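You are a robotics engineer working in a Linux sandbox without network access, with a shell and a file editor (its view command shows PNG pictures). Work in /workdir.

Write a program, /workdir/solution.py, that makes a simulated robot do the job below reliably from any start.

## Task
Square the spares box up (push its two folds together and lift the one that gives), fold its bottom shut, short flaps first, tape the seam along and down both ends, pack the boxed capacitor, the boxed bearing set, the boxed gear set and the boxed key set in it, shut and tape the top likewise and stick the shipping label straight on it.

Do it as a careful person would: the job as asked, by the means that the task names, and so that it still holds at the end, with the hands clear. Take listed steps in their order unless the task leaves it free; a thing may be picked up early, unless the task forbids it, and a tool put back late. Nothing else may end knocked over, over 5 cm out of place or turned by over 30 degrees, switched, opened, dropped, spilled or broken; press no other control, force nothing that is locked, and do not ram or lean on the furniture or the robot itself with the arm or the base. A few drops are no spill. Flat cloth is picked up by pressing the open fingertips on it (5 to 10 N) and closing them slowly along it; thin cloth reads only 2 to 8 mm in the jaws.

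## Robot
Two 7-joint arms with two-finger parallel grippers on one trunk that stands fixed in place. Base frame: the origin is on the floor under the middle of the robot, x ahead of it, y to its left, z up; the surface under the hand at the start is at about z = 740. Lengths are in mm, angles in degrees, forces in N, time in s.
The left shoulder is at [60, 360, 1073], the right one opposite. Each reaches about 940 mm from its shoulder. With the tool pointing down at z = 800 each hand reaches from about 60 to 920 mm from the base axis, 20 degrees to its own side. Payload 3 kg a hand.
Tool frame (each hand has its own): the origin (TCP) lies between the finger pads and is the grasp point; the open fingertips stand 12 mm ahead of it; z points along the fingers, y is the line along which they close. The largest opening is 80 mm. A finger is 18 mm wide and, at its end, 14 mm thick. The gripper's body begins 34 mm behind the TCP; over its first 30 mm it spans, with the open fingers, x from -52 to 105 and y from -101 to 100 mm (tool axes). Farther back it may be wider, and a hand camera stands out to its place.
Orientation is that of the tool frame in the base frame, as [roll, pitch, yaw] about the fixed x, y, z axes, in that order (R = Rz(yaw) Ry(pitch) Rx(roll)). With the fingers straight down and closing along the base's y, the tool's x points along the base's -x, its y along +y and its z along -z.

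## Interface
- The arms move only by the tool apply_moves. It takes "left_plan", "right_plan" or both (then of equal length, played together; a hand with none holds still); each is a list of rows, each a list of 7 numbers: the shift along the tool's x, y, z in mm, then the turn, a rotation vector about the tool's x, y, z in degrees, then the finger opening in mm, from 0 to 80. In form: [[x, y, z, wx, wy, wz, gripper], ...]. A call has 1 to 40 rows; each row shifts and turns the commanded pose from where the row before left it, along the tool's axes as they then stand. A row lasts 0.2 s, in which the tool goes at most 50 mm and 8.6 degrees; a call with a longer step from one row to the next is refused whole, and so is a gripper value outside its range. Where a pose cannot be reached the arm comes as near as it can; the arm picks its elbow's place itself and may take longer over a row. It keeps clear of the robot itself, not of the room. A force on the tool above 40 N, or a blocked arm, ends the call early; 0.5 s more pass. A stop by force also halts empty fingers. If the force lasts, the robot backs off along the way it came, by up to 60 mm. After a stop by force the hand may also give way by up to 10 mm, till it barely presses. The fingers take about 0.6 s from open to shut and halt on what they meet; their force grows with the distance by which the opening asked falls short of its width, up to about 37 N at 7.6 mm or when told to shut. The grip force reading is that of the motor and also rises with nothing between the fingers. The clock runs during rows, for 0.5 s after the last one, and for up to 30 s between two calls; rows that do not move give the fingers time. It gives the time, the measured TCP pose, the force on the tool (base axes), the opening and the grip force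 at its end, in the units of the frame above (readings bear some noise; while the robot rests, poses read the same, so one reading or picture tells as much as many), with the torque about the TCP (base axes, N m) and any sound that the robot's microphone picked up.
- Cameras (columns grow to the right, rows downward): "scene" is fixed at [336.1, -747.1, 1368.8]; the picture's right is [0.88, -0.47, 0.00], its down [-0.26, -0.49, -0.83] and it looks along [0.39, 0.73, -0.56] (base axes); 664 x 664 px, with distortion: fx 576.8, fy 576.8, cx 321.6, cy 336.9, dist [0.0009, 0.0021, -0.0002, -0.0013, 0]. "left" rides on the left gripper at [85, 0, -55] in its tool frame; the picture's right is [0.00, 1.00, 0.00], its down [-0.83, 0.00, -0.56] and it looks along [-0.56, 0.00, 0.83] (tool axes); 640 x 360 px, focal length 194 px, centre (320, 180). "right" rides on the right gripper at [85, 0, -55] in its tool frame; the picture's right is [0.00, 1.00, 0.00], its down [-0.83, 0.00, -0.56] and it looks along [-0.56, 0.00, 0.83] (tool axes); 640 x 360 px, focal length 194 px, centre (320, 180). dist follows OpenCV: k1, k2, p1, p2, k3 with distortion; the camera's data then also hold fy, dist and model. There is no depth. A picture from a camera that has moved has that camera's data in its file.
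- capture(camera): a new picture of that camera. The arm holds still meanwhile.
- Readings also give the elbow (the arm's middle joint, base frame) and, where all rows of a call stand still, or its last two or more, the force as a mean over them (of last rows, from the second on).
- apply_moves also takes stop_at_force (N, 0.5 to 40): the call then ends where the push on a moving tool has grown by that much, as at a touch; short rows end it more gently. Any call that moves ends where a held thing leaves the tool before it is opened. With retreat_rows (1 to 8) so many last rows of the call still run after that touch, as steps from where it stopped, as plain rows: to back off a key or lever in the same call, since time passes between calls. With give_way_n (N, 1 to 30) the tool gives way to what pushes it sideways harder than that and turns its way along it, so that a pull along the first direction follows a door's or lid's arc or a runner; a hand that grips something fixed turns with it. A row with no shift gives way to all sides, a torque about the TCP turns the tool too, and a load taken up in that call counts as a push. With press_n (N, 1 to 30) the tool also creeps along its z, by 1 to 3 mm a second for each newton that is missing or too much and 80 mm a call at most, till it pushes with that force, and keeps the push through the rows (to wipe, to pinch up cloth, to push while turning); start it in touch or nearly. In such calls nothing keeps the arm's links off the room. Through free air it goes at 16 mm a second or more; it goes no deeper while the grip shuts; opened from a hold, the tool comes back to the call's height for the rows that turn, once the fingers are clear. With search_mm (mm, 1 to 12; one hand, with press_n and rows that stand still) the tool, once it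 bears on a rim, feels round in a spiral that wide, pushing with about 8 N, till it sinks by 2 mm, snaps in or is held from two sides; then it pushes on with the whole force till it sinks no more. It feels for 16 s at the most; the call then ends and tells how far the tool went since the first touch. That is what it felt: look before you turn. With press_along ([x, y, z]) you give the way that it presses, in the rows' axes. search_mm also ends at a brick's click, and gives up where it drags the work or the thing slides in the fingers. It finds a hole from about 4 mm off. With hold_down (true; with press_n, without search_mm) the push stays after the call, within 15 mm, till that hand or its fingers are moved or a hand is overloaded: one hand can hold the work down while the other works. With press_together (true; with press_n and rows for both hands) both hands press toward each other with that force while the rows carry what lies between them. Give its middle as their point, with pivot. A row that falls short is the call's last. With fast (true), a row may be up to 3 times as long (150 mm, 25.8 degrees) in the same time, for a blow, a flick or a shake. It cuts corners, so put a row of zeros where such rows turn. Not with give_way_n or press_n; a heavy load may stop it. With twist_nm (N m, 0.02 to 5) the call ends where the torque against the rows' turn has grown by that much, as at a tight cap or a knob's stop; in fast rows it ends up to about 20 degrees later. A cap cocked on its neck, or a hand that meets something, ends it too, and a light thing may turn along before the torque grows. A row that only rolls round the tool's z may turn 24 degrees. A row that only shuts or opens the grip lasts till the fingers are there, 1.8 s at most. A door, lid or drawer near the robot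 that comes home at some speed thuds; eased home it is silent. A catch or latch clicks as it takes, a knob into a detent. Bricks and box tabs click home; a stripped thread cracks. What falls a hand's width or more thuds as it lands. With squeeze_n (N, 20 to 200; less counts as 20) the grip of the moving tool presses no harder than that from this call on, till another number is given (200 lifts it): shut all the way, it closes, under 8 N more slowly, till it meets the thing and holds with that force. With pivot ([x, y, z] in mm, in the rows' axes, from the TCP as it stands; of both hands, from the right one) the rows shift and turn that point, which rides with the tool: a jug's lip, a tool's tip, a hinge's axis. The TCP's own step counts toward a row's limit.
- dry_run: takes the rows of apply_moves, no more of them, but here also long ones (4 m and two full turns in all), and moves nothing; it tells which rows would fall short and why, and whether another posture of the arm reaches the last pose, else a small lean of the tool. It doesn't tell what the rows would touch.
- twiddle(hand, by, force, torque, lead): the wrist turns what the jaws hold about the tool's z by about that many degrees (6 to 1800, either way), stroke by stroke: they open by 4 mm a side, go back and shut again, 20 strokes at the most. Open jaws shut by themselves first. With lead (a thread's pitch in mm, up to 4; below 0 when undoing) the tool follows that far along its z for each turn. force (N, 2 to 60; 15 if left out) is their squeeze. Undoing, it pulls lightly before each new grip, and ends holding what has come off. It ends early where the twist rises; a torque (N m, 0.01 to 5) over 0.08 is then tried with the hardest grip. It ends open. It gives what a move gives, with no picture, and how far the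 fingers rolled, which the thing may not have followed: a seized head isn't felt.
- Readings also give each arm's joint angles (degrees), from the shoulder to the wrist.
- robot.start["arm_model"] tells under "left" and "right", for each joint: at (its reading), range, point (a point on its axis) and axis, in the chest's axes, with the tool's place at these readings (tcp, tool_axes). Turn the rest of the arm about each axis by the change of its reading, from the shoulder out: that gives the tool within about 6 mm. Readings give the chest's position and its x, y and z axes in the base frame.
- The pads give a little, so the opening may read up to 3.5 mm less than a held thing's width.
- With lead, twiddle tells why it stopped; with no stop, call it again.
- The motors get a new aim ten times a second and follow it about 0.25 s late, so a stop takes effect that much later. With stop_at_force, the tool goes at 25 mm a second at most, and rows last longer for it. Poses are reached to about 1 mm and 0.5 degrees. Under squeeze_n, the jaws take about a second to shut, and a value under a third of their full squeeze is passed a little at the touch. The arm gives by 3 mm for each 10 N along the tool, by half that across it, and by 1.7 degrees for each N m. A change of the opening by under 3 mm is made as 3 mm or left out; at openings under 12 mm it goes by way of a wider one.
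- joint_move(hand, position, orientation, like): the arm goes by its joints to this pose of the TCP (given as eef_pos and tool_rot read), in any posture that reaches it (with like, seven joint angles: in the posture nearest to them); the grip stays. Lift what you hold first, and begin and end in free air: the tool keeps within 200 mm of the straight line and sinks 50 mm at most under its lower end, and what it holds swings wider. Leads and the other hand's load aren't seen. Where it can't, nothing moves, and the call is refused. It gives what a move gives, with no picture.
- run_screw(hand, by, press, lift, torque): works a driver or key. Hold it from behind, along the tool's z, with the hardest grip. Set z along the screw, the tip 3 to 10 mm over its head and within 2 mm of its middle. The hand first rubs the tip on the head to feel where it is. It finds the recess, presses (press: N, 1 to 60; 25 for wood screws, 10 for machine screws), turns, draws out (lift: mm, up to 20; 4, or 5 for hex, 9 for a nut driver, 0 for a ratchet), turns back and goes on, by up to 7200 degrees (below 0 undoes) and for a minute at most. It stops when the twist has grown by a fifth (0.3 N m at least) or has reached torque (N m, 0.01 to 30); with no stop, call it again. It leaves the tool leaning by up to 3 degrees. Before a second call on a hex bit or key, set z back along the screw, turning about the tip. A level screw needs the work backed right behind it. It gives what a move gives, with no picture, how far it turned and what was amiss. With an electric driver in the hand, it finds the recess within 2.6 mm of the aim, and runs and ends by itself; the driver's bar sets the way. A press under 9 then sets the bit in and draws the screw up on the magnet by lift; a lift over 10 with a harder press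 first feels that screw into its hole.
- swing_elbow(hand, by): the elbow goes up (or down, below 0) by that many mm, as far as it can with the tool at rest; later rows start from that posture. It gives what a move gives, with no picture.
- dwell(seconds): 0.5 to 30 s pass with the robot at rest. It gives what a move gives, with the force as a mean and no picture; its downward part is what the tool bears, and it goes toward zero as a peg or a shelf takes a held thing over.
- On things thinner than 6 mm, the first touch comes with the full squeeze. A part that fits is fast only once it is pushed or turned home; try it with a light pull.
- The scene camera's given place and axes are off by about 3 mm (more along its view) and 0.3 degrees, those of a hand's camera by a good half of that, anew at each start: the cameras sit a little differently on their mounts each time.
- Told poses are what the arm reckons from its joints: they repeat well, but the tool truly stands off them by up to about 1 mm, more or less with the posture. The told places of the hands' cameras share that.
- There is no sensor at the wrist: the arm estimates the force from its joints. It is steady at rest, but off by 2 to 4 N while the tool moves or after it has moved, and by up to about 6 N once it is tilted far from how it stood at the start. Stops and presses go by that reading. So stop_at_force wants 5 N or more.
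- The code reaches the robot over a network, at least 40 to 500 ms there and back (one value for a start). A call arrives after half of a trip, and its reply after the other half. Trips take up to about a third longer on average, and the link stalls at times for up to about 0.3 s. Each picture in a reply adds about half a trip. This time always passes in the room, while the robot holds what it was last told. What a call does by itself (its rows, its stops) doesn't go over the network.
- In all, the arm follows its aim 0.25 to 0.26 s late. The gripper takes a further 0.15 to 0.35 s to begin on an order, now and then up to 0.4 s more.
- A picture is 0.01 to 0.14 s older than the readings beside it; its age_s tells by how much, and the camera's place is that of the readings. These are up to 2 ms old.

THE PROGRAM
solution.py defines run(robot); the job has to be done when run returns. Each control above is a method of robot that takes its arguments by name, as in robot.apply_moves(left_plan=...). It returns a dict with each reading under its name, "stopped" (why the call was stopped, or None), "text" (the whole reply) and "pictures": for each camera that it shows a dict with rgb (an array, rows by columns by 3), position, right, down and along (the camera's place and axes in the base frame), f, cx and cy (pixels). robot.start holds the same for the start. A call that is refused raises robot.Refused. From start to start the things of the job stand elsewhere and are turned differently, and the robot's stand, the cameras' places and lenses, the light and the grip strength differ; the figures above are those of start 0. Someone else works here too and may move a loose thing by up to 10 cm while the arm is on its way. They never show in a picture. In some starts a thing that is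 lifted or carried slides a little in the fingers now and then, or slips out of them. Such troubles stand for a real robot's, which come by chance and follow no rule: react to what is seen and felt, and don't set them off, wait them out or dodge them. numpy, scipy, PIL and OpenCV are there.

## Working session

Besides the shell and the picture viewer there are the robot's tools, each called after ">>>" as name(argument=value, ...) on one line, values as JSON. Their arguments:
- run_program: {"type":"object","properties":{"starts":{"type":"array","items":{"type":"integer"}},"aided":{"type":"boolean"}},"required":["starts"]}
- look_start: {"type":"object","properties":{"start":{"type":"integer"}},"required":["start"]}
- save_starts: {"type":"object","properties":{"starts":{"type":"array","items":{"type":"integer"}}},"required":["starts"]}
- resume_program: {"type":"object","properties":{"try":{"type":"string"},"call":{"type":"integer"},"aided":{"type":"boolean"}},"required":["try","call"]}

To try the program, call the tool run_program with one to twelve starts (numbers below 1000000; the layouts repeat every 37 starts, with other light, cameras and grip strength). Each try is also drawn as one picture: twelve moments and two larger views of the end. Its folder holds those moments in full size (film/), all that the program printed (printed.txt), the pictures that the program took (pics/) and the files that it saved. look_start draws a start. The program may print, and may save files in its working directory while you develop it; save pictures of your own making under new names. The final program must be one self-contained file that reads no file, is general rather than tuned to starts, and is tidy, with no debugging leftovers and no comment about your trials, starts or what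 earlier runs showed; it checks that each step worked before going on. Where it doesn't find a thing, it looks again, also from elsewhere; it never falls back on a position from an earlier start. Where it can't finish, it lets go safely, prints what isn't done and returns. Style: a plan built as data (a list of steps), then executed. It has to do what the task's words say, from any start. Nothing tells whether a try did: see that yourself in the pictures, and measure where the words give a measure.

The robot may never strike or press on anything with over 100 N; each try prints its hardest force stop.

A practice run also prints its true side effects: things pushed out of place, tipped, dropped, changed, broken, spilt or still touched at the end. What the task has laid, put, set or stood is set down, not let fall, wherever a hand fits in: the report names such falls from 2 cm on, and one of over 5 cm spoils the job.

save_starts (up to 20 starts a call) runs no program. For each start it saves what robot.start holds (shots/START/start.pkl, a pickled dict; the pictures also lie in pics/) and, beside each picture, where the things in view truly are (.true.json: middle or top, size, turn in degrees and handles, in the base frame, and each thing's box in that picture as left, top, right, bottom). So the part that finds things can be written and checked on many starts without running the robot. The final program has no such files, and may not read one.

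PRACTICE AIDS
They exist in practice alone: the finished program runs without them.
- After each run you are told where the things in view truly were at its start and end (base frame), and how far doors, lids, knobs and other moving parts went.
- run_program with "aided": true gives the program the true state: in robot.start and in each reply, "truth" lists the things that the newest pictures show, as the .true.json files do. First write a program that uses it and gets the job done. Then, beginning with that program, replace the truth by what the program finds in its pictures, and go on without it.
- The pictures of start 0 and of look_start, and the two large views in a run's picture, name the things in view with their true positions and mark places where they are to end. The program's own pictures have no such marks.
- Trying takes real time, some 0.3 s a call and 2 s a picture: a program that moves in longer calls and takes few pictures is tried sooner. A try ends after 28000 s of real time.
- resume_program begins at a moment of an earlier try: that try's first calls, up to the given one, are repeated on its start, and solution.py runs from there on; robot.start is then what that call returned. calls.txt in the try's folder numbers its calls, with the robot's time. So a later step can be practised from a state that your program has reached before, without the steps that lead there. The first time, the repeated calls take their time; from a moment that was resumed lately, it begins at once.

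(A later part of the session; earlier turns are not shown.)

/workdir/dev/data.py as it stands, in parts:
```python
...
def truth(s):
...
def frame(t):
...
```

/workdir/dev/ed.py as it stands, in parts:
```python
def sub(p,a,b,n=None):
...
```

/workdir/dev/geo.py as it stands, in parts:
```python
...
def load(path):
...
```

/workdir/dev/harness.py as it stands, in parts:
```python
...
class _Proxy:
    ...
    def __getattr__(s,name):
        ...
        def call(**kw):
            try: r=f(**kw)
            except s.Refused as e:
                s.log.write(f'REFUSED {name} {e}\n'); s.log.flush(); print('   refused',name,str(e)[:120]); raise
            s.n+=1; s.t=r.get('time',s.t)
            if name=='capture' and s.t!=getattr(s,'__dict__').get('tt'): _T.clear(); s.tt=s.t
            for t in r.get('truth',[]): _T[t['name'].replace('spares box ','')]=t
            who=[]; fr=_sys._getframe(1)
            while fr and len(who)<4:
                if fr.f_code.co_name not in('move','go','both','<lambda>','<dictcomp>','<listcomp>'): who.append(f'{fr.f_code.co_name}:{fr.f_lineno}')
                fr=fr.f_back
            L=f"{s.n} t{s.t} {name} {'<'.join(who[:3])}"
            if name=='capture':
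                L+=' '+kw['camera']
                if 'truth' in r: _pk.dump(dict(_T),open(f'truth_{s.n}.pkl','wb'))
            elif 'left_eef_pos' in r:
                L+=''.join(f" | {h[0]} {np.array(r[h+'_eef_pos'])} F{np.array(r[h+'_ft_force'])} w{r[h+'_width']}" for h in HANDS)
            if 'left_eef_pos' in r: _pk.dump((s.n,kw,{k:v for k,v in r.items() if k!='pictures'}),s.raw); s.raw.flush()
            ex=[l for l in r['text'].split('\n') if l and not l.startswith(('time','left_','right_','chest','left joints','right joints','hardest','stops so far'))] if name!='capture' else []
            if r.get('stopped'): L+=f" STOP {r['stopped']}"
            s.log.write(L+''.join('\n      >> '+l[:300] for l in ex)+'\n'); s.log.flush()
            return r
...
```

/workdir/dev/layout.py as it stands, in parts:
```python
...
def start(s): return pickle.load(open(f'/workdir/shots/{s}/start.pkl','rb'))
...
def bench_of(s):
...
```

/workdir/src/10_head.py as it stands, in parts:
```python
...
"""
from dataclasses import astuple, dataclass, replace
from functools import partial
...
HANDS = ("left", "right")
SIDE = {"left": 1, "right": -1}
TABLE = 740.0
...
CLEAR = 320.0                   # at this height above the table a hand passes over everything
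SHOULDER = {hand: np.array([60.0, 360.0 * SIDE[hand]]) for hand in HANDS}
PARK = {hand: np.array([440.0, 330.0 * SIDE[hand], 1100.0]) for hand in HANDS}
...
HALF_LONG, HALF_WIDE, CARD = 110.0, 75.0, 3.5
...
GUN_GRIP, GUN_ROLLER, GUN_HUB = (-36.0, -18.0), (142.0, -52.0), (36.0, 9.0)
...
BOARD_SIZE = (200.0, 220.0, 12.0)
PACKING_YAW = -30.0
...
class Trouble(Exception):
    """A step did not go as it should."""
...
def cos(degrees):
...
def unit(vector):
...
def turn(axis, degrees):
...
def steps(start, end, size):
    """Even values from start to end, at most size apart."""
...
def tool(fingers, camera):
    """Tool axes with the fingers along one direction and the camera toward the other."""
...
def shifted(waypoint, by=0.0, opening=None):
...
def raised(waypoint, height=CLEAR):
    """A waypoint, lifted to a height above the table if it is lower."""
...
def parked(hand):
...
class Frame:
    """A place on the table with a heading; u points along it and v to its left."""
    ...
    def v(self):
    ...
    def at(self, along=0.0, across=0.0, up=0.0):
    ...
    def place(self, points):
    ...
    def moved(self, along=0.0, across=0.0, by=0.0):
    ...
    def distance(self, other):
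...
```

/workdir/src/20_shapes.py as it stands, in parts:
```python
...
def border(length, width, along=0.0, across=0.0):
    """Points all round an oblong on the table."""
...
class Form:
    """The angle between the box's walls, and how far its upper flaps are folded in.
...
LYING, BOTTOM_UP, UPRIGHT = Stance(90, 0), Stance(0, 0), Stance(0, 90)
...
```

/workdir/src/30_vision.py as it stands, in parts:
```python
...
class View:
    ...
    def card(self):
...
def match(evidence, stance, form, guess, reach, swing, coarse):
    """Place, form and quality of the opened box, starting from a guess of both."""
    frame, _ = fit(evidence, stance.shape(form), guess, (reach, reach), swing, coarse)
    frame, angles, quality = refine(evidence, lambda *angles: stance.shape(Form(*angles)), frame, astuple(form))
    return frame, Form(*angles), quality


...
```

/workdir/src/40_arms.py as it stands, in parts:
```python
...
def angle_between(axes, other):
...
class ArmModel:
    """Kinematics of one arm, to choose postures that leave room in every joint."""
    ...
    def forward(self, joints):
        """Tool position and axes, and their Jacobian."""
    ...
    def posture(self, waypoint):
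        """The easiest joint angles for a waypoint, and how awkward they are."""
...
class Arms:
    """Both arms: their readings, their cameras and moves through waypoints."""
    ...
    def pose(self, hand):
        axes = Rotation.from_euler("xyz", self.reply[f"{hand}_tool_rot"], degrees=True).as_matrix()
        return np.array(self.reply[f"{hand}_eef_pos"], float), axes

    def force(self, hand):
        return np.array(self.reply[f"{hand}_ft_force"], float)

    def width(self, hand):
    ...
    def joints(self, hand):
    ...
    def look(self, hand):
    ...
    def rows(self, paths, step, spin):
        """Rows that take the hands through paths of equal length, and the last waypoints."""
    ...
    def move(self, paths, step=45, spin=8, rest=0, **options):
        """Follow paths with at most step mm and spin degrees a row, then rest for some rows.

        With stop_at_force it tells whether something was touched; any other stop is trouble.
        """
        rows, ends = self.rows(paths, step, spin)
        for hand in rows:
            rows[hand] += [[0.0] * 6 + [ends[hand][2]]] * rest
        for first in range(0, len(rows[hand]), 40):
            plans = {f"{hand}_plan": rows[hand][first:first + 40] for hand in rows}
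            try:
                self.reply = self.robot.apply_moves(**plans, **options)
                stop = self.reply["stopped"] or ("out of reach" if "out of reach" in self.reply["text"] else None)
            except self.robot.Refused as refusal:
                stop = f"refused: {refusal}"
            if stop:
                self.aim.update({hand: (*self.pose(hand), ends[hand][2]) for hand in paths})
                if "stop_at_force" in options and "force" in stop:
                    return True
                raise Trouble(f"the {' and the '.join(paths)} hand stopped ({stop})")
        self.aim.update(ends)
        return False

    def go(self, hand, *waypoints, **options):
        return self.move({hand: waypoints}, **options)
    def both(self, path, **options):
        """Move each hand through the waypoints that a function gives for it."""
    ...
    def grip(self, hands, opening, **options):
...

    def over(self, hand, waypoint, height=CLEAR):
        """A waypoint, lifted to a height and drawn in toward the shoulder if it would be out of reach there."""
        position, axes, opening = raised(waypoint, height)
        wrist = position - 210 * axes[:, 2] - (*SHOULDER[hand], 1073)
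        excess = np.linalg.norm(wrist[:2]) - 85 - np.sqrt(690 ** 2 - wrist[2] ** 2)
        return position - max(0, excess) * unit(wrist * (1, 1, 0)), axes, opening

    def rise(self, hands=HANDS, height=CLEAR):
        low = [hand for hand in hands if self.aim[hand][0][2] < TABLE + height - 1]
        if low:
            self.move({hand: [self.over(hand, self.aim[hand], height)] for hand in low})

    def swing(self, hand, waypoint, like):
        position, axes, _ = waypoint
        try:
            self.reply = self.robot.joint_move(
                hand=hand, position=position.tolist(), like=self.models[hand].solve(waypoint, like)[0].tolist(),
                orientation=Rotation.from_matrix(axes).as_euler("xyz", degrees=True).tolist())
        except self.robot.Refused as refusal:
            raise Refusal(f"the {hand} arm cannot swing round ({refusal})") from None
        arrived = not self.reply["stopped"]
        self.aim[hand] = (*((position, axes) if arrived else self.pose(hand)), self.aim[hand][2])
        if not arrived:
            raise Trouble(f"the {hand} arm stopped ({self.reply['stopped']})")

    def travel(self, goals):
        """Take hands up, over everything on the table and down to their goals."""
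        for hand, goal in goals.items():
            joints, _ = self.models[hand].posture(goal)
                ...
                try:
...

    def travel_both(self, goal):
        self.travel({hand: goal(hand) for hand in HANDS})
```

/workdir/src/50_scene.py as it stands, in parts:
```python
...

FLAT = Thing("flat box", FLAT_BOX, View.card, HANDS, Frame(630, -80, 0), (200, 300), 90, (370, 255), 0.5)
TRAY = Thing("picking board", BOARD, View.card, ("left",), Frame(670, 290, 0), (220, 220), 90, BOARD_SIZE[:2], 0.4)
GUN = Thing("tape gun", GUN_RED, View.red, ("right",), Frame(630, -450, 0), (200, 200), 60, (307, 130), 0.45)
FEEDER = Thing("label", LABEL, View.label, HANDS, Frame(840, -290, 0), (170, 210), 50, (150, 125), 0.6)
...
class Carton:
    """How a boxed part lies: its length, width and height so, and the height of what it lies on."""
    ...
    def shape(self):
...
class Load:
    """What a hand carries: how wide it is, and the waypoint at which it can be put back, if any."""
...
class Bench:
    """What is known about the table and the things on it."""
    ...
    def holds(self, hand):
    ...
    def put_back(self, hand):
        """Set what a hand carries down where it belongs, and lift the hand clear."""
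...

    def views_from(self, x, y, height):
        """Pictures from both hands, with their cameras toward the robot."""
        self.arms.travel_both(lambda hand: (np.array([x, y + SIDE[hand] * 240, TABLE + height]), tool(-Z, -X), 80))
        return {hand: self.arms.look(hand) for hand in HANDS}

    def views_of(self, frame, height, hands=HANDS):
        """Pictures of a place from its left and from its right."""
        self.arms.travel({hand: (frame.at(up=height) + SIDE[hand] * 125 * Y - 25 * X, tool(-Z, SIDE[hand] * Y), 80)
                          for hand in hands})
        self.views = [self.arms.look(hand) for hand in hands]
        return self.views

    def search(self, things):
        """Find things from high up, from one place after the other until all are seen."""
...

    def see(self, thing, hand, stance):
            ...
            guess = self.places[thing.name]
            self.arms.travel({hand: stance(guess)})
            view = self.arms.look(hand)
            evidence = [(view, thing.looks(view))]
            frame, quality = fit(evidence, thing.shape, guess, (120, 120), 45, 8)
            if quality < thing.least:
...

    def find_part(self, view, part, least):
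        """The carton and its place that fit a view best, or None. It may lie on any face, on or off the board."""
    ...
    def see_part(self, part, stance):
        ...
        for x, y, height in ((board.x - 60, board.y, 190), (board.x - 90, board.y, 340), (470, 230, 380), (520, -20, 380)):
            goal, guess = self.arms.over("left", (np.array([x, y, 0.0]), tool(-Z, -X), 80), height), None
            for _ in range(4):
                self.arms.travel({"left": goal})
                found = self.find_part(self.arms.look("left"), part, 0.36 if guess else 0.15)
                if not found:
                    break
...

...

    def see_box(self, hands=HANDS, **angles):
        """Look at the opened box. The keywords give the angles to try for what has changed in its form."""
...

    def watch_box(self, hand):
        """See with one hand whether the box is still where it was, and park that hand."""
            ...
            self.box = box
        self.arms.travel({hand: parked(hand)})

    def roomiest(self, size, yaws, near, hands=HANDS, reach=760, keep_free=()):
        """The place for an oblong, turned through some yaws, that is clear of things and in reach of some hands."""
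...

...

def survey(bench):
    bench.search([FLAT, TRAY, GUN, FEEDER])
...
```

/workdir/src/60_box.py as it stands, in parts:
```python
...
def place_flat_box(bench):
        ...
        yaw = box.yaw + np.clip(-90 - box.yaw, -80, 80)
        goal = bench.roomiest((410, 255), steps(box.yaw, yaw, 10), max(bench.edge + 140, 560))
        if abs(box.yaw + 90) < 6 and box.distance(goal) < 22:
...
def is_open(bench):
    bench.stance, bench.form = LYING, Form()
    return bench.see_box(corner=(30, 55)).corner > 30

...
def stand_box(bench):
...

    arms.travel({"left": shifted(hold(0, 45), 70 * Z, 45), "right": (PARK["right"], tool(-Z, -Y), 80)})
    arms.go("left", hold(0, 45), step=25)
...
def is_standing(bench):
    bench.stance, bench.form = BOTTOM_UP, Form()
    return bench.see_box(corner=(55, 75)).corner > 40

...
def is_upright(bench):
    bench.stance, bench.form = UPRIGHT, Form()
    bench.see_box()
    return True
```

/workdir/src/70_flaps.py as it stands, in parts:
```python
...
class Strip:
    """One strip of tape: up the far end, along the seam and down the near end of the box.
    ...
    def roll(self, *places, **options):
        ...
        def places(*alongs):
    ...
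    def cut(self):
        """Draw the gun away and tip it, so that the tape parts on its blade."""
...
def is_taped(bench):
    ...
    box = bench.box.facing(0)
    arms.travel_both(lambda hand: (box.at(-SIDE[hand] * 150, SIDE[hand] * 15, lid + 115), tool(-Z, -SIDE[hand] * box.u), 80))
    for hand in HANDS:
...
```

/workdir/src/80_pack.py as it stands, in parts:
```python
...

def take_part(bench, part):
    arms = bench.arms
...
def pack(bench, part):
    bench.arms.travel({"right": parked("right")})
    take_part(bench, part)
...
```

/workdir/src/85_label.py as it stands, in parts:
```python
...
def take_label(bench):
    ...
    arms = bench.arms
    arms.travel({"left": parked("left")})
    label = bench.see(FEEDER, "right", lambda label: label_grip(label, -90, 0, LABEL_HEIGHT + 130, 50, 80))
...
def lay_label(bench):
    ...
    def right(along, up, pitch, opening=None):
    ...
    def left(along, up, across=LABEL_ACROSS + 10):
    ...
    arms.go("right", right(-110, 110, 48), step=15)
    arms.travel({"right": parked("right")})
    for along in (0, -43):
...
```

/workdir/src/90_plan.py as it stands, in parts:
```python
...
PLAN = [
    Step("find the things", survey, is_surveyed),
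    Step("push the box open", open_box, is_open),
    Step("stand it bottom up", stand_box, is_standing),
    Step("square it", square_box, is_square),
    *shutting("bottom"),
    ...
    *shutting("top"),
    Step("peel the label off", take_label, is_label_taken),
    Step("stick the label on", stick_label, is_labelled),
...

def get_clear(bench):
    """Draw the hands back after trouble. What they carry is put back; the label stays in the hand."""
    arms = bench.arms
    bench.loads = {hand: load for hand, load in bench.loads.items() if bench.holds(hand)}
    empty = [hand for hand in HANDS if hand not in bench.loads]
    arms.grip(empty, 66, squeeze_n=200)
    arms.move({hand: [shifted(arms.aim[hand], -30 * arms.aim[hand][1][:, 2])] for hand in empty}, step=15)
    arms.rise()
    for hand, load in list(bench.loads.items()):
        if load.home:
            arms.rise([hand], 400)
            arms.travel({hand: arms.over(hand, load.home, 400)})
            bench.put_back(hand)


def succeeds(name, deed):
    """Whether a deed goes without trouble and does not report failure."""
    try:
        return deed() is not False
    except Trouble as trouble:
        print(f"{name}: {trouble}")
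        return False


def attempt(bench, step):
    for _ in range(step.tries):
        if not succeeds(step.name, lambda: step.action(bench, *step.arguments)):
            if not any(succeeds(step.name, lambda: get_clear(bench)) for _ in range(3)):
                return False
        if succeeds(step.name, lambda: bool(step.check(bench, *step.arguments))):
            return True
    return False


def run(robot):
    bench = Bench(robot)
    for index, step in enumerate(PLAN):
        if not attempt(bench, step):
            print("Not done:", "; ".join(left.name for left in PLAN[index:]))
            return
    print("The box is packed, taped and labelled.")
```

```bash
cd /workdir && cat dev/ed.py; cat > /tmp/a.py <<'E'
import sys; sys.path.insert(0,'/workdir/dev'); from layout import *
S=start(18); print(S['arm_model']['right']['range']); print(np.array(S['arm_model']['right']['point'])+S['chest position']); print(S['right_elbow'],S['right_eef_pos'])
def raw(run):
    f=open(f'/workdir/runs/{run}/raw.pkl','rb'); R={}
    while True:
        try: n,kw,r=pickle.load(f); R[n]=(kw,r)
        except EOFError: return R
for run,ns in (('056_start18',(123,124,181,190,191,192,193)),('056_start4',range(118,131))):
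    R=raw(run)
    for n in ns:
        r=R[n][1]; print(run[-2:],n,np.array(r['right_eef_pos']),np.array(r['right_joint angles']),np.array(r['right_elbow']))
E
python3 /tmp/a.py; cat runs/056_start15/printed.txt | cut -c1-200; sed -n 50,75p runs/056_start15/log.txt | cut -c1-200
```

```text
def sub(p,a,b,n=None):
    p='/workdir/src/'+p; s=open(p).read(); assert a in s,(p,a); open(p,'w').write(s.replace(a,b))
def cut(p,a,b,new):
    p='/workdir/src/'+p; s=open(p).read(); i=s.index(a); j=s.index(b,i) if b else len(s); open(p,'w').write(s[:i]+new+s[j:])
[[-164.0, 164.0], [-99.0, 99.0], [-164.0, 164.0], [6.0, 174.0], [-164.0, 164.0], [-33.0, 179.0], [-209.0, 119.0]]
[[  60.  -360.1 1072.9]
 [  60.  -360.1 1072.9]
 [  42.2 -361.2 1388.4]
 [ 124.2 -353.9 1393.1]
 [ 463.6 -324.  1197.7]
 [ 463.6 -324.  1197.7]
 [ 551.3 -316.3 1090.7]]
[124.0, -354.1, 1393.1] [551.4, -316.1, 990.7]
18 123 [ 320.3 -218.6 1061.6] [-11.3 -28.2  -6.1 171.2  74.5  97.9 -18.5] [ -17. -354. 1390.]
18 124 [ 293.1 -219.3 1067.9] [-79.7 -62.8  58.3 173.7  90.  151.9 -22.6] [  82.  -90. 1256.]
18 181 [ 288.  -221.8 1066.4] [-83.8 -67.7  61.3 173.4  89.4 158.1 -25.2] [ 102.1  -76.9 1230. ]
18 190 [ 310.4 -220.  1011.3] [-91.3 -64.4  78.5 169.9  95.  155.5 -33.3] [ 147.  -84. 1224.]
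18 191 [ 292.1 -220.4 1011.5] [-89.8 -66.   77.  172.5  92.5 156.8 -36.5] [ 139.   -78.9 1219. ]
18 192 [ 303.2 -220.  1090.8] [-83.3 -70.   58.1 172.4  95.5 159.6  -5.9] [  96.9  -71.9 1222. ]
18 193 [ 304.6 -220.1 1144.6] [-80.9 -71.7  47.6 170.7  97.8 160.4   6.2] [  75.9  -70.8 1225.2]
t4 118 [ 289.8  -36.4 1042.1] [ 25.9 -25.    6.  171.8 117.8  75.6 -23.3] [   3.  -378.1 1393.9]
t4 119 [ 301.8  -36.1 1041.2] [ 25.  -22.6   5.3 170.  116.3  76.3 -23.6] [  15.  -371.9 1396.1]
t4 120 [ 304.5  -36.  1041.4] [ 24.8 -22.2   5.1 169.5 115.7  76.4 -23.1] [  18.2 -371.1 1397. ]
t4 121 [ 305.   -36.2 1041.7] [ 24.7 -22.    5.  169.3 115.6  76.4 -23. ] [  19.1 -370.9 1396.9]
t4 122 [ 306.3  -36.1 1030.3] [ 24.4 -19.3   4.9 169.  115.6  77.4 -25.1] [  33.  -365.1 1398.1]
t4 123 [ 306.3  -36.2 1019.9] [ 24.2 -17.    4.8 168.8 115.8  78.2 -27.2] [  44.8 -359.  1399. ]
t4 124 [ 307.3  -36.6 1019.8] [ 24.1 -16.7   4.6 168.6 115.4  78.4 -27. ] [  47.  -358.9 1399. ]
t4 125 [ 307.1  -35.8 1008.7] [ 24.  -14.1   4.6 168.3 115.8  79.1 -29.3] [  60. -353. 1400.]
t4 126 [ 288.8  -35.9 1009.8] [ 25.3 -17.4   5.7 171.2 118.1  78.6 -30.2] [  41.9 -359.  1399. ]
t4 127 [ 302.6  -36.5 1091.7] [ 26.6 -32.9   4.9 169.7 114.8  71.5  -2.3] [ -34.9 -400.  1382.9]
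t4 128 [ 303.3  -35.6 1160.9] [ 27.4 -43.1   5.4 166.8 111.2  66.4  10.9] [ -81.8 -424.9 1360.2]
t4 129 [ 304.2  -36.1 1161.3] [ 27.4 -43.1   5.3 166.8 111.1  66.5  10.9] [ -81.8 -424.9 1360.2]
t4 130 [ 614.8 -334.3 1058.8] [  0.6  24.2 -23.5 111.9  81.  111.5 -47.6] [ 259.  -391.1 1329.9]
stand it bottom up: the left and the right hand stopped (out of reach)
stand it bottom up: the box is not where, or not as, it should be
   refused joint_move it found no way there; nothing moved
stand it bottom up: the left hand does not hold its flap
stand it bottom up: the box is not where, or not as, it should be
   refused joint_move it found no way there; nothing moved
stand it bottom up: the left hand does not hold its flap
stand it bottom up: the box is not where, or not as, it should be
FAILED 2@34 stand it botto t162 
      fit refined [520.5  27.7 -89.9] [54.1  0.6 -9.7 -0.9] q0.93
== 2 stand it bottom up
35 t87.6 joint_move swing:624<travel:641<stand_box:994 | l [ 314.   144.6 1060.5] F[-0.2 -2.   0.4] w80.0 | r [ 496.   -99.6 1110.6] F[ 0.5  1.  -0.9] w80.0
36 t90.2 apply_moves travel:645<stand_box:994<succeeds:1515 | l [ 354.1   74.2 1039.5] F[-0.8 -1.  -0.1] w45.0 | r [ 440.6 -330.8 1099.6] F[ 1.   0.1 -1.1] w80.0
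      >> left hand out of reach, approached as far as the arm can: row 8 (row 8: the arm would meet the robot's body; short by 21.0 mm and 0.0 degrees)
37 t92.0 apply_moves grip:607<get_clear:1502<succeeds:1515 | l [ 354.1   74.3 1039.6] F[-0.7 -1.1 -0.2] w65.9 | r [ 440.7 -330.5 1099.7] F[ 1.   0.1 -1.1] w65.9
38 t93.2 apply_moves get_clear:1503<succeeds:1515<<genexpr>:1524 | l [ 325.2   74.4 1046.6] F[-0.5 -2.4  0.6] w65.9 | r [ 440.1 -330.6 1129.4] F[ 0.7 -0.1 -1.3] w65.9
39 t94.2 apply_moves rise:619<get_clear:1504<succeeds:1515 | l [ 324.9   74.6 1060. ] F[-1.4 -1.5  1.5] w65.9 | r [ 441.2 -331.  1130.1] F[-0.1 -0.4 -1. ] w65.9
40 t99.5 joint_move swing:624<travel:641<views_of:740 | l [ 455.6  222.2 1110.5] F[0.3 1.4 0.3] w65.9 | r [ 441.  -330.7 1130. ] F[ 0.3  0.3 -0.2] w65.9
41 t102.1 apply_moves travel:645<views_of:740<see_box:830 | l [ 495.6  152.3 1109.6] F[0.  0.8 0.3] w80.0 | r [ 496.5  -96.6 1110.9] F[ 0.6  0.3 -1. ] w80.0
42 t102.1 capture look:554<views_of:742<see_box:830 left
43 t102.1 capture look:554<views_of:742<see_box:830 right
      fit [496.5  33.7 -91.9] q0.13
      fit refined [482.4  33.  -94.7] [ 59.  -26.3  14.5 -41.6] q0.20
      fit [510.   12.7 -90.5] q0.14
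      fit refined [486.6  -0.4 -89.7] [ 88.3 -27.7  20.5 -15.8] q0.25
      fit [496.   34.7 -91.7] q0.13
      fit refined [485.4  33.7 -94.7] [ 57.5 -34.   11.7 -39.3] q0.19
      fit [524.   80.2 -73.5] q0.14
      fit refined [525.4  77.6 -83.5] [84.7 34.7 -5.5 16.8] q0.23
REFUSED joint_move it found no way there; nothing moved
44 t107.1 apply_moves travel:643<stand_box:994<succeeds:1515 | l [ 439.6  330.2 1100. ] F[ 1.3  1.2 -0.7] w80.0 | r [ 439.3 -330.7 1098.8] F[ 1.1  0.4 -1.8] w80.0
45 t111.6 joint_move swing:624<travel:644<stand_box:994 | l [ 439.9  329.7 1099.9] F[-1.3 -1.2 -0.4] w80.0 | r [ 439.4 -330.5 1099.5] F[ 2.   0.2 -1.5] w80.0
46 t114.6 apply_moves travel:645<stand_box:994<succeeds:1515 | l [353.5 118.7 964.7] F[-1.2 -0.7 -0.1] w45.0 | r [ 439.4 -330.7 1099.4] F[ 1.4  1.2 -1.9] w80.0
47 t116.0 apply_moves stand_box:995<succeeds:1515<attempt:1523 | l [353.1 120.5 895.4] F[-1.1 -0.7  0.5] w45.0 | r [ 438.9 -330.3 1099.7] F[ 1.6  1.4 -1.5] w80.0
48 t118.7 apply_moves stand_box:996<succeeds:1515<attempt:1523 | l [399.7 120.2 895. ] F[-1.4 -0.9  0.7] w45.0 | r [ 439.2 -330.3 1099.6] F[ 1.7  1.1 -1.6] w80.0
```

```bash
cd /workdir && cat > /tmp/e.py <<'E'
from ed import *
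# ---- arms
sub('40_arms.py','''            try:
                self.reply = self.robot.apply_moves(**plans, **options)
                stop = self.reply["stopped"] or ("out of reach" if "out of reach" in self.reply["text"] else None)
            except self.robot.Refused as refusal:
                stop = f"refused: {refusal}"
            if stop:
                self.aim.update({hand: (*self.pose(hand), ends[hand][2]) for hand in paths})
                if "stop_at_force" in options and "force" in stop:
                    return True
                raise Trouble(f"the {' and the '.join(paths)} hand stopped ({stop})")
''','''            try:
                self.reply = self.robot.apply_moves(**plans, **options)
                stop, refusal = self.reply["stopped"], "out of reach" if "out of reach" in self.reply["text"] else None
            except self.robot.Refused as error:
                stop, refusal = None, error
            if stop or refusal:
                self.aim.update({hand: (*self.pose(hand), rows[hand][first][6]) for hand in paths})
                if stop and "force" in stop and "stop_at_force" in options:
                    return True
                raise (Trouble if stop else Refusal)(f"the {' and the '.join(paths)} hand stopped ({stop or refusal})")
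''')
cut('40_arms.py','    def over(self','    def swing','''    def over(self, hand, waypoint, height=CLEAR):
        """A waypoint, lifted to a height and drawn in toward the shoulder if it would be out of reach there."""
        position, axes, opening = raised(waypoint, height)
        wrist = position - 210 * axes[:, 2] - (*SHOULDER[hand], 1073)
        excess = np.linalg.norm(wrist[:2]) - 85 - np.sqrt(690 ** 2 - wrist[2] ** 2)
        return position - max(0, excess) * unit(wrist * (1, 1, 0)), axes, opening

    def rise(self, hands=HANDS, height=CLEAR):
        low = [hand for hand in hands if self.aim[hand][0][2] < TABLE + height - 1]
        if low:
            self.move({hand: [self.over(hand, self.aim[hand], height)] for hand in low})

''')
cut('40_arms.py','    def travel(self','    def travel_both','''    def cross(self, goals):
        self.move({hand: [self.over(hand, self.aim[hand]), self.over(hand, goal), goal] for hand, goal in goals.items()})
        self.aim.update({hand: (self.pose(hand)[0], *self.aim[hand][1:]) for hand in goals})

    def travel(self, goals):
        """Take hands up, over everything on the table and down to their goals.

        Where the robot refuses the direct way, they go one by one by way of their parking places.
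        """
        postures = {hand: self.models[hand].posture(goal)[0] for hand, goal in goals.items()}
        try:
            for hand, goal in goals.items():
                if np.abs(postures[hand] - self.joints(hand)).max() > 110 or angle_between(self.aim[hand][1], goal[1]) > 120:
                    self.rise(goals)
                    self.swing(hand, self.over(hand, shifted(goal, SIDE[hand] * 70 * Y - 40 * X)), postures[hand])
            self.cross(goals)
        except Refusal:
            for hand in goals:
                with suppress(Refusal):
                    self.go(hand, self.over(hand, self.aim[hand]), (PARK[hand], *self.aim[hand][1:]))
            for hand, goal in goals.items():
                self.swing(hand, (PARK[hand], *goal[1:]), postures[hand])
                self.cross({hand: goal})

    def peer(self, goals):
        """Pictures from some hands at their goals, or from as near to these as they come."""
        with suppress(Refusal):
            self.travel({hand: self.over(hand, goal, 0) for hand, goal in goals.items()})
        return [self.look(hand) for hand in goals]

    def park(self, *hands):
        self.travel({hand: parked(hand) for hand in hands})

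''')
sub('10_head.py','from dataclasses import','from contextlib import suppress\nfrom dataclasses import')
# ---- scene
cut('50_scene.py','    def views_from','    def search','''    def views_from(self, x, y, height):
        """Pictures from both hands, with their cameras toward the robot."""
        goals = {hand: (np.array([x, y + SIDE[hand] * 240, TABLE + height]), tool(-Z, -X), 80) for hand in HANDS}
        return dict(zip(HANDS, self.arms.peer(goals)))

    def views_of(self, frame, height, hands=HANDS):
        """Pictures of a place from its left and from its right."""
        self.views = self.arms.peer({hand: (frame.at(up=height) + SIDE[hand] * 125 * Y - 25 * X, tool(-Z, SIDE[hand] * Y), 80)
                                     for hand in hands})
        return self.views

''')
sub('50_scene.py','''            self.arms.travel({hand: stance(guess)})
            view = self.arms.look(hand)
            evidence = [(view, thing.looks(view))]
''','''            evidence = [(view, thing.looks(view)) for view in self.arms.peer({hand: stance(guess)})]
''')
sub('50_scene.py','''self.arms.over("left", (np.array([x, y, 0.0]), tool(-Z, -X), 80), height), None''','''(np.array([x, y, TABLE + height]), tool(-Z, -X), 80), None''')
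sub('50_scene.py','''                self.arms.travel({"left": goal})
                found = self.find_part(self.arms.look("left"), part, 0.36 if guess else 0.15)
''','''                found = self.find_part(*self.arms.peer({"left": goal}), part, 0.36 if guess else 0.15)
''')
cut('50_scene.py','    def see_box','    def watch_box','''    def see_box(self, hands=HANDS, stance=None, **angles):
        """Look at the opened box.

        The keywords give the angles to try for what has changed in its form, and a new stance that it may be in.
        """
        forms = [replace(Form() if stance else self.form, **dict(zip(angles, values))) for values in product(*angles.values())]
        states = [(stance or self.stance, form) for form in forms] + [(self.stance, self.form)] * bool(stance)
        for _ in range(3):
            guess = self.box
            evidence = [(view, view.card()) for view in self.views_of(guess, 370, hands)]
            for search in ((24, 9, 6), (130, 90, 14)):
                *state, quality = max((match(evidence, *state, guess, *search) for state in states), key=lambda found: found[-1])
                if quality > 0.55:
                    break
            else:
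                break
            self.box, self.stance, self.form = state
            if self.box.distance(guess) < 50:
                return self.form
        raise Trouble("the box is not where, or not as, it should be")

''')
sub('30_vision.py','''"""Place, form and quality of the opened box, starting from a guess of both."""''','''"""Place, stance, form and quality of the opened box, starting from a guess of its form and place."""''')
sub('30_vision.py','return frame, Form(*angles), quality','return frame, stance, Form(*angles), quality')
sub('50_scene.py','self.arms.travel({hand: parked(hand)})','self.arms.park(hand)')
sub('80_pack.py','bench.arms.travel({"right": parked("right")})','bench.arms.park("right")')
sub('85_label.py','arms.travel({"left": parked("left")})','arms.park("left")')
sub('85_label.py','arms.travel({"right": parked("right")})','arms.park("right")')
sub('60_box.py','"right": (PARK["right"], tool(-Z, -Y), 80)','"right": parked("right")')
sub('60_box.py','''    bench.stance, bench.form = LYING, Form()
    return bench.see_box(corner=(30, 55)).corner > 30''','''    return bench.see_box(corner=(30, 55)).corner > 30''')
sub('60_box.py','''    bench.stance, bench.form = BOTTOM_UP, Form()
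    return bench.see_box(corner=(55, 75)).corner > 40''','''    bench.see_box(stance=BOTTOM_UP, corner=(55, 75))
    return bench.stance == BOTTOM_UP''')
sub('60_box.py','''    bench.stance, bench.form = UPRIGHT, Form()
    bench.see_box()
    return True''','''    bench.see_box(stance=UPRIGHT)
    return bench.stance == UPRIGHT''')
cut('70_flaps.py','''    arms.travel_both(lambda hand: (box.at(-SIDE[hand] * 150''','''        line = ''','''    for hand, other in (HANDS, HANDS[::-1]):
        end = -SIDE[hand] * (HALF_LONG + CARD)
        arms.park(other)
        view, = arms.peer({hand: (box.at(1.3 * end, SIDE[hand] * 15, lid + 115), tool(-Z, end * box.u), 80)})
''')
sub('70_flaps.py','''            return False
    return True''','''            return False
    arms.park(hand)
    return True''')
# ---- plan
cut('90_plan.py','def get_clear',None,'''def get_clear(bench):
    """Draw the hands back after trouble. What they carry is put back; the label stays in the hand."""
    arms = bench.arms
    bench.loads = {hand: load for hand, load in bench.loads.items() if bench.holds(hand)}
    for hand in HANDS:
        if hand not in bench.loads and arms.aim[hand][0][2] < TABLE + CLEAR - 1:
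            arms.grip([hand], max(44, arms.width(hand)), squeeze_n=200)
    for hand in HANDS:
        position, axes, _ = arms.aim[hand]
        with suppress(Refusal):
            if hand not in bench.loads and position[2] < TABLE + CLEAR - 1:
                arms.go(hand, shifted(arms.aim[hand], -30 * axes[:, 2]), step=15)
        with suppress(Refusal):
            arms.rise([hand])
    for hand, load in list(bench.loads.items()):
        if load.home:
            arms.travel({hand: arms.over(hand, load.home, 400)})
            bench.put_back(hand)


def outcome(bench, step, deed):
    """What a deed of a step returns. After trouble the hands are cleared, and it is None."""
    try:
        return bool(deed(bench, *step.arguments))
    except Trouble as trouble:
        print(f"{step.name}: {trouble}")
    for _ in range(3):
        with suppress(Trouble):
            return get_clear(bench)


def attempt(bench, step):
    """Do a step until its check is passed. A check that meets with trouble is made again."""
    for _ in range(step.tries):
        outcome(bench, step, step.action)
        verdicts = (outcome(bench, step, step.check) for _ in range(3))
        if next((verdict for verdict in verdicts if verdict is not None), False):
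            return True
    return False


def run(robot):
    bench = Bench(robot)
    for index, step in enumerate(PLAN):
        if not attempt(bench, step):
            print("Not done:", "; ".join(left.name for left in PLAN[index:]))
            return
    print("The box is packed, taped and labelled.")
''')
cut('50_scene.py','    def roomiest','def survey','''    def roomiest(self, size, yaws, xs, hands=HANDS, reach=760, keep_free=()):
        """The place for an oblong, turned through some yaws, that is clear of things and in reach of some hands.

        Of the values in xs, the first is liked best.
        """
        obstacles = np.vstack([self.places[thing.name].place(border(*thing.footprint))
                               for thing in (TRAY, GUN, FEEDER)] + list(keep_free))[:, :2]
        spots = np.array(list(product(xs, range(-300, 150, 10))), float)
        room = np.full(len(spots), 45.0)
        for yaw in yaws:
            local = (obstacles - spots[:, None]) @ turn(Z, yaw)[:2, :2]
            room = np.minimum(room, (np.abs(local) - np.array(size) / 2).max(axis=2).min(axis=1))
        far = np.max([np.linalg.norm(spots - SHOULDER[hand], axis=1) for hand in hands], axis=0)
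        cost = 0.1 * np.abs(spots[:, 0] - xs[0]) + 0.05 * far + 0.5 * np.maximum(far - reach, 0) - room
        return Frame(*spots[cost.argmin()], yaws[-1])

    def flat_spot(self, yaws):
        return self.roomiest((410, 255), yaws, max(self.edge + 140, 590) + np.array([0, -10, -20, -30, 10, 20, 30, 40]))

    def spot(self, yaw):
        """Where the standing box has room for the work on it, at a yaw."""
        x = max(self.edge + 93 + 35 * abs(cos(yaw)), 540 + 60 * abs(cos(yaw)))
        if self.stance == UPRIGHT and yaw == 0:
            peeling = self.places[FEEDER.name].place(border(180, 145, -140, 42))
            return replace(self.roomiest((250, 190), [0], [x], keep_free=[peeling]), yaw=yaw)
        return replace(self.roomiest((290, 370), [0], [x]), yaw=yaw)

    def packing_spot(self):
        gripping = self.places[TRAY.name].place(border(BOARD_SIZE[0] + 120, BOARD_SIZE[1] + 120))
        xs = max(self.edge + 130, 540) + np.array([0, -10, -20, -30, -40, 20, 40, 60])
        return self.roomiest((227, 170), [PACKING_YAW], xs, ["left"], 680, [gripping])


''')
sub('60_box.py','bench.roomiest((410, 255), steps(box.yaw, yaw, 10), max(bench.edge + 140, 560))','bench.flat_spot(steps(box.yaw, yaw, 10))')
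E
PYTHONPATH=dev python3 /tmp/e.py && dev/build.sh dev && python3 - <<'E'
import sys; sys.path.insert(0,'/workdir/dev')
from data import *
T=truth(4); print({k:(v.get('centre'),v.get('yaw'),v.get('size')) for k,v in T.items()})
import pickle; print(pickle.load(open('/workdir/dev/layouts.pkl','rb'))[4])
print([ (s,[k for k in ('spares box','boxed capacitor','boxed bearing set','boxed gear set','boxed key set') if k not in truth(s)]) for s in range(37) if len([k for k in ('spares box','boxed capacitor','boxed bearing set','boxed gear set','boxed key set') if k not in truth(s)])])
E
```

```text
{'spares box': ([537.0, 22.0, 742.0], -87.0, [220.0, 101.0, 4.0]), 'boxed capacitor': ([654.0, 286.0, 767.0], 37.0, [62.0, 42.0, 30.0]), 'spares box inside': (None, -87.0, [208.0, 138.0]), 'boxed bearing set': ([736.0, 347.0, 766.0], 42.0, [52.0, 40.0, 28.0]), 'boxed gear set': ([589.0, 368.0, 769.0], 32.0, [66.0, 48.0, 34.0]), 'boxed key set': ([665.0, 437.0, 765.0], 48.0, [58.0, 36.0, 26.0]), 'shipping label': ([817.0, -300.0, 815.0], -72.0, [76.0, 114.0, 0.0]), 'spares box back bottom flap': ([456.0, -133.0, 751.0], None, None), 'spares box back wall': ([545.0, -128.0, 751.0], None, None), 'spares box front bottom flap': ([448.0, 17.0, 742.0], None, None), 'spares box left bottom flap': ([450.0, 52.0, 748.0], None, None), 'spares box left wall': ([535.0, 57.0, 748.0], None, None), 'spares box right bottom flap': ([462.0, -168.0, 744.0], None, None), 'spares box right wall': ([547.0, -163.0, 744.0], None, None), 'spares box back top flap': ([633.0, -123.0, 751.0], None, None), 'spares box front top flap': ([626.0, 26.0, 742.0], None, None)}
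{'edge': 385.0, 'picking board': (653.5, 357.5, 39.312138331047), 'tape gun': (657.0, -469.5, 2.218478345091211), 'label': (817.0, -300.0, 18.0)}
[(20, ['spares box']), (28, ['spares box'])]
```

```bash
cd /workdir && cat > dev/mock.py <<'E'
"""Kinematic dry run of the whole plan on saved layouts: mock.py [starts]"""
import sys; sys.path.insert(0,'/workdir/dev'); from layout import *
exec(open('/workdir/src/90_plan.py').read())
from collections import defaultdict
def chain(m,q):
    T=Rotation.from_rotvec(m.axes*(q-m.zero)[:,None],degrees=True).as_matrix(); R,s,P=np.eye(3),np.zeros(3),[]
    for p,o in zip(m.points,T): P.append(R@p+s); s,R=s+R@(p-o@p),R@o
    return P
def ik(m,pos,ax,q):
    for c in range(12):
        tcp,A,J=m.forward(q); e=np.r_[(pos-tcp)/300,Rotation.from_matrix(ax@A.T).as_rotvec()]
        I=J.T@np.linalg.inv(J@J.T+1e-4*np.eye(6)); r=-0.3*((2*q-m.low-m.high)/(m.high-m.low))**7; r[2]-=0.3*np.radians(q[2]-5); r*=(c<3)
        d=I@e+r-I@J@r; z=np.abs(d).max(); q=np.clip(q+np.degrees(d)*min(1,0.3/(z+1e-9)),m.low,m.high)
        if z<2e-3 and c>=3: break
    tcp,A,J=m.forward(q); return q,np.linalg.norm(pos-tcp)+5*angle_between(ax,A)
HS=np.array([(0,y,-z,20) for y in(-82,-45,0,45,82) for z in(54,88)]+[(90,0,-62,17),(55,0,-62,12),(-40,0,-60,15),(0,0,-130,44),(0,0,-170,46),(0,0,-215,48),(0,0,-255,48)],float)
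GS=np.array([(-(a-GUN_GRIP[0]),b-GUN_GRIP[1],0,r) for a,b,r in[(-140,-18,14),(-110,-18,14),(-80,-18,14),(36,9,54),(100,-35,25),(142,-52,13)]],float)
def boxdist(S,fr,size,z0,z1):
    L=fr.local(S[:,:3]); d=np.abs(L-(0,0,(z0+z1)/2))-(size[0]/2,size[1]/2,(z1-z0)/2)
    return (np.linalg.norm(np.maximum(d,0),axis=1)+np.minimum(d.max(1),0)-S[:,3]).min()
class Fake:
    class Refused(Exception): pass
    def __init__(s,S):
        s.start=S; s.m={h:ArmModel(S,h) for h in HANDS}; s.q={h:np.array(S[h+'_joint angles'],float) for h in HANDS}
        s.p={h:[np.array(S[h+'_eef_pos'],float),Rotation.from_euler('xyz',S[h+'_tool_rot'],degrees=True).as_matrix(),80] for h in HANDS}; s.rec={}; s.sph={}; s.rows=0
    def reply(s):
        r={'stopped':None,'text':''}
        for h in HANDS: r.update({h+'_eef_pos':s.p[h][0],h+'_tool_rot':Rotation.from_matrix(s.p[h][1]).as_euler('xyz',degrees=True),h+'_joint angles':s.q[h],h+'_width':s.p[h][2],h+'_ft_force':np.zeros(3)})
        return r
    def who(s):
        f=sys._getframe(2); W=[]
        while f:
            n=f.f_code.co_name
            if n in('one','<module>'): break
            if n not in('move','go','both','<lambda>','<dictcomp>','<listcomp>','apply_moves','joint_move','cross','roll','travel_both','hover','_lay','follow'): W.append(n)
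            f=f.f_back
        return '<'.join(W[:2])
    def note(s,k,v,w):
        k=(s.step,k)
        if k not in s.rec or v<s.rec[k][0]: s.rec[k]=(v,w)
    def spheres(s,h):
        p,A,w=s.p[h]; P=chain(s.m[h],s.q[h]); loc=np.vstack([HS,[(0,k*(w/2+7),z,8) for k in(-1,1) for z in(4,-15)]])
        hand=np.column_stack([p+loc[:,:3]@A.T,loc[:,3]]); arm=np.array([[*(P[3]+(P[4]-P[3])*t),55] for t in(0,.2,.4,.6,.8,1)])
        gun=np.column_stack([p+GS[:,:3]@A.T,GS[:,3]]) if h=='right' and s.b.loads.get(h,Load(0)).width==22 else np.zeros((0,4))
        return hand,arm,gun,P
    def check(s,hs,w):
        b=s.b; D=lambda a,c:(np.linalg.norm(a[:,None,:3]-c[None,:,:3],axis=2)-a[:,None,3]-c[None,:,3]).min()
        for h in HANDS:
            if h in hs or h not in s.sph: s.sph[h]=s.spheres(h)
        s.note('arms',D(np.vstack(s.sph['left'][:3]),np.vstack(s.sph['right'][:3])),w)
        for h in hs:
            hand,arm,gun,P=s.sph[h]; S=np.vstack([hand,arm,gun]); q=s.q[h]; m=s.m[h]; W=h[0]+':'+w
            mg=np.minimum(q-m.low,m.high-q); s.note('joint',mg.min(),W+f' q{mg.argmin()+1}')
            s.note('stretch',720-np.linalg.norm(P[4]-P[0]),W); s.note('body',min(hand[:,0]-hand[:,3]),W)
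            if len(gun): s.note('handle',D(gun,arm),W)
            if not any(n in w for n in('take_label',)): s.note('feeder',boxdist(S,b.places['label'],(125,122),0,75),W)
            if not any(n in w for n in('take_part','take<')): s.note('board',boxdist(S,b.places['picking board'],(200,220),0,46 if s.i<16 else 12),W)
            if not len(gun) and not any(n in w for n in('take','put_back','release','grip')): s.note('gun',boxdist(S,b.places['tape gun'],(307,125),0,58),W)
            o=b.edge-335; hgt=S[:,2]-740; ok=hgt-S[:,3]<265
            if ok.any(): s.note('leaflet',((902+o+0.36*hgt-S[:,0])*0.94-S[:,3])[ok].min(),W)
            s.note('shelf',boxdist(S,Frame(1045+o,-645,0),(400,800),350,510),W)
    def apply_moves(s,left_plan=None,right_plan=None,**k):
        pl={h:p for h,p in zip(HANDS,(left_plan,right_plan)) if p}; w=s.who(); n=len(next(iter(pl.values()))); acc=0; s.rows+=n
        for i in range(n):
            for h,p in pl.items():
                r=np.array(p[i]); P=s.p[h]; P[0]=P[0]+P[1]@r[:3]; P[1]=P[1]@Rotation.from_rotvec(r[3:6],degrees=True).as_matrix(); P[2]=r[6]; acc+=np.linalg.norm(r[:3])+5*np.linalg.norm(r[3:6])
            if acc>40 or (i==n-1 and acc):
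                acc=0
                for h in pl: s.q[h],e=ik(s.m[h],*s.p[h][:2],s.q[h]); s.note('miss',-e,h[0]+':'+w)
                s.check(pl,w)
        return s.reply()
    def joint_move(s,hand,position,orientation,like):
        s.p[hand][:2]=np.array(position),Rotation.from_euler('xyz',orientation,degrees=True).as_matrix(); s.q[hand],e=ik(s.m[hand],*s.p[hand][:2],np.array(like)); w=s.who(); s.note('miss',-e,hand[0]+':'+w); s.check([hand],w); return s.reply()
    def dwell(s,seconds): return s.reply()
class _V:
    eye=np.zeros(3); warmth=0
    def __getattr__(s,n): return lambda *a,**k:None
    def read(s,im,p): r=np.zeros(np.shape(p)[:-1]); r[:,:2]=1; return r
Arms.look=lambda s,h:_V()
fit=lambda ev,shape,guess,*a,**k:(guess,1.0); refine=lambda ev,sh,fr,*a,**k:(fr,(),1.0); slot_side=lambda *a:1; blobs=lambda *a:[]
match=lambda ev,st,form,guess,*a:(guess,st,form,0.9+1e-4*(form.corner+form.short+form.left+form.right)+0.03*(st!=B.stance))
check_pinch=lambda *a:None; Bench.holds=lambda s,h:h in s.loads; Bench.search=lambda s,t:s.views_from(470,-50,410)
FLAT,TRAY,GUN,FEEDER=[replace(t,looks=lambda v:None) for t in(FLAT,TRAY,GUN,FEEDER)]
def _lay(s,places,normal,push,give): s.lead=s.lead-normal*(s.lead@normal+7); s.roll(*places,step=6)
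Strip.lay=_lay
def one(s,last=99):
    global B
    T=truth(s); R=Fake(start(s)); b=B=R.b=bench_of(s); b.arms=Arms(R)
    t=T.get('spares box'); 
    if not t: return None
    b.places['flat box']=Frame(*t['centre'][:2],t['yaw']).moved(76.75)
    Bench.find_part=lambda s,v,part,least:(Carton(part.size,12),Frame(*T['boxed '+part.name]['centre'][:2],T['boxed '+part.name]['yaw']))
    spots={}
    for i,st in enumerate(PLAN[:last]):
        R.step=R.i=i
        st.action(b,*st.arguments); st.check(b,*st.arguments); spots[i]=b.box
        if i==11: b.form=replace(b.form,left=-35,right=-35)
        if i==16: b.form=Form()
    return R,spots
LIM=dict(miss=-3,joint=5,stretch=12,body=150,arms=10,handle=25,feeder=12,board=10,gun=12,leaflet=20,shelf=20)
if __name__=='__main__':
    from multiprocessing import Pool
    def job(s):
        r=one(s)
        return s,r and (r[0].rec,{i:astuple(p) for i,p in r[1].items() if p},r[0].rows)
    ss=[int(a) for a in sys.argv[1:]] or range(37)
    with Pool(2) as p: res=dict(p.map(job,ss,1))
    pickle.dump(res,open('/tmp/mock.pkl','wb')); G=defaultdict(list)
    for s,r in res.items():
        for (i,k),(v,w) in (r[0].items() if r else []):
            if v<LIM[k]: G[(k,12 if 12<=i<=15 else i,w)].append((round(v),s))
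    for k in sorted(G):
        L=sorted(set(G[k])); print(*k,f'n{len(L)}',' '.join(f'{v}@{s}' for v,s in L[:6]))
E
time python3 dev/mock.py 4 8 18
```

```text
multiprocessing.pool.RemoteTraceback: 
"""
Traceback (most recent call last):
  File "/workdir/dev/mock.py", line 104, in job
    r=one(s)
  File "/workdir/dev/mock.py", line 96, in one
    st.action(b,*st.arguments); st.check(b,*st.arguments); spots[i]=b.box
    ~~~~~~~~~^^^^^^^^^^^^^^^^^
  File "<string>", line 492, in open_box
  File "<string>", line 458, in place_flat_box
  File "<string>", line 356, in see_flat_box
  File "<string>", line 394, in fit
TypeError: unsupported operand type(s) for /: 'float' and 'function'
"""

The above exception was the direct cause of the following exception:

Traceback (most recent call last):
  File "/workdir/dev/mock.py", line 107, in <module>
    with Pool(2) as p: res=dict(p.map(job,ss,1))
                                ~~~~~^^^^^^^^^^
TypeError: unsupported operand type(s) for /: 'float' and 'function'

real	0m0.738s
user	0m0.819s
sys	0m0.108s
```

```bash
cd /workdir && python3 - <<'E'
p='dev/mock.py'; s=open(p).read()
s=s.replace("exec(open('/workdir/src/90_plan.py').read())","exec(''.join(open(f).read() for f in sorted(glob.glob('/workdir/src/*.py'))))\nexec('def bench_of'+open('/workdir/dev/layout.py').read().split('def bench_of')[1])\nclass _R: pass")
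open(p,'w').write(s)
E
export OMP_NUM_THREADS=1; time python3 dev/mock.py 4 8 18
```

```text
arms 8 seam<tape_seam n3 9@4 9@8 9@18
arms 21 seam<tape_seam n3 9@4 9@8 9@18
arms 24 lay_label<stick_label n3 7@4 7@8 7@18
board 1 l:open_box n3 2@18 4@8 10@4
board 10 l:turn_over n2 -8@18 3@8
body 2 l:stand_box n1 98@18
body 2 l:swing<travel n2 58@4 58@8
gun 1 r:open_box n1 -10@18
gun 11 r:open_wide n1 11@18
joint 2 l:swing<travel q4 n1 1@8
joint 8 r:near_end<tape_seam q4 n1 4@18
joint 11 r:open_wide q7 n3 0@4 0@8 0@18
joint 16 r:take_flaps<slide_box q7 n1 0@18
joint 23 r:take_label q6 n1 0@18
joint 24 r:lay_label<stick_label q5 n1 0@4
joint 24 r:lay_label<stick_label q6 n1 0@18
miss 11 r:open_wide n3 -182@18 -164@8 -154@4
miss 16 r:take_flaps<slide_box n1 -21@18
miss 23 r:take_label n1 -98@18
miss 24 r:lay_label<stick_label n1 -11@18
miss 24 r:rise<travel n1 -73@4
shelf 8 r:far_end<tape_seam n3 -33@18 18@4 18@8
shelf 21 r:far_end<tape_seam n2 -8@18 18@4
stretch 8 r:far_end<tape_seam n1 7@8
stretch 21 r:far_end<tape_seam n1 1@8
real	0m11.659s
user	0m17.085s
sys	0m0.116s
```

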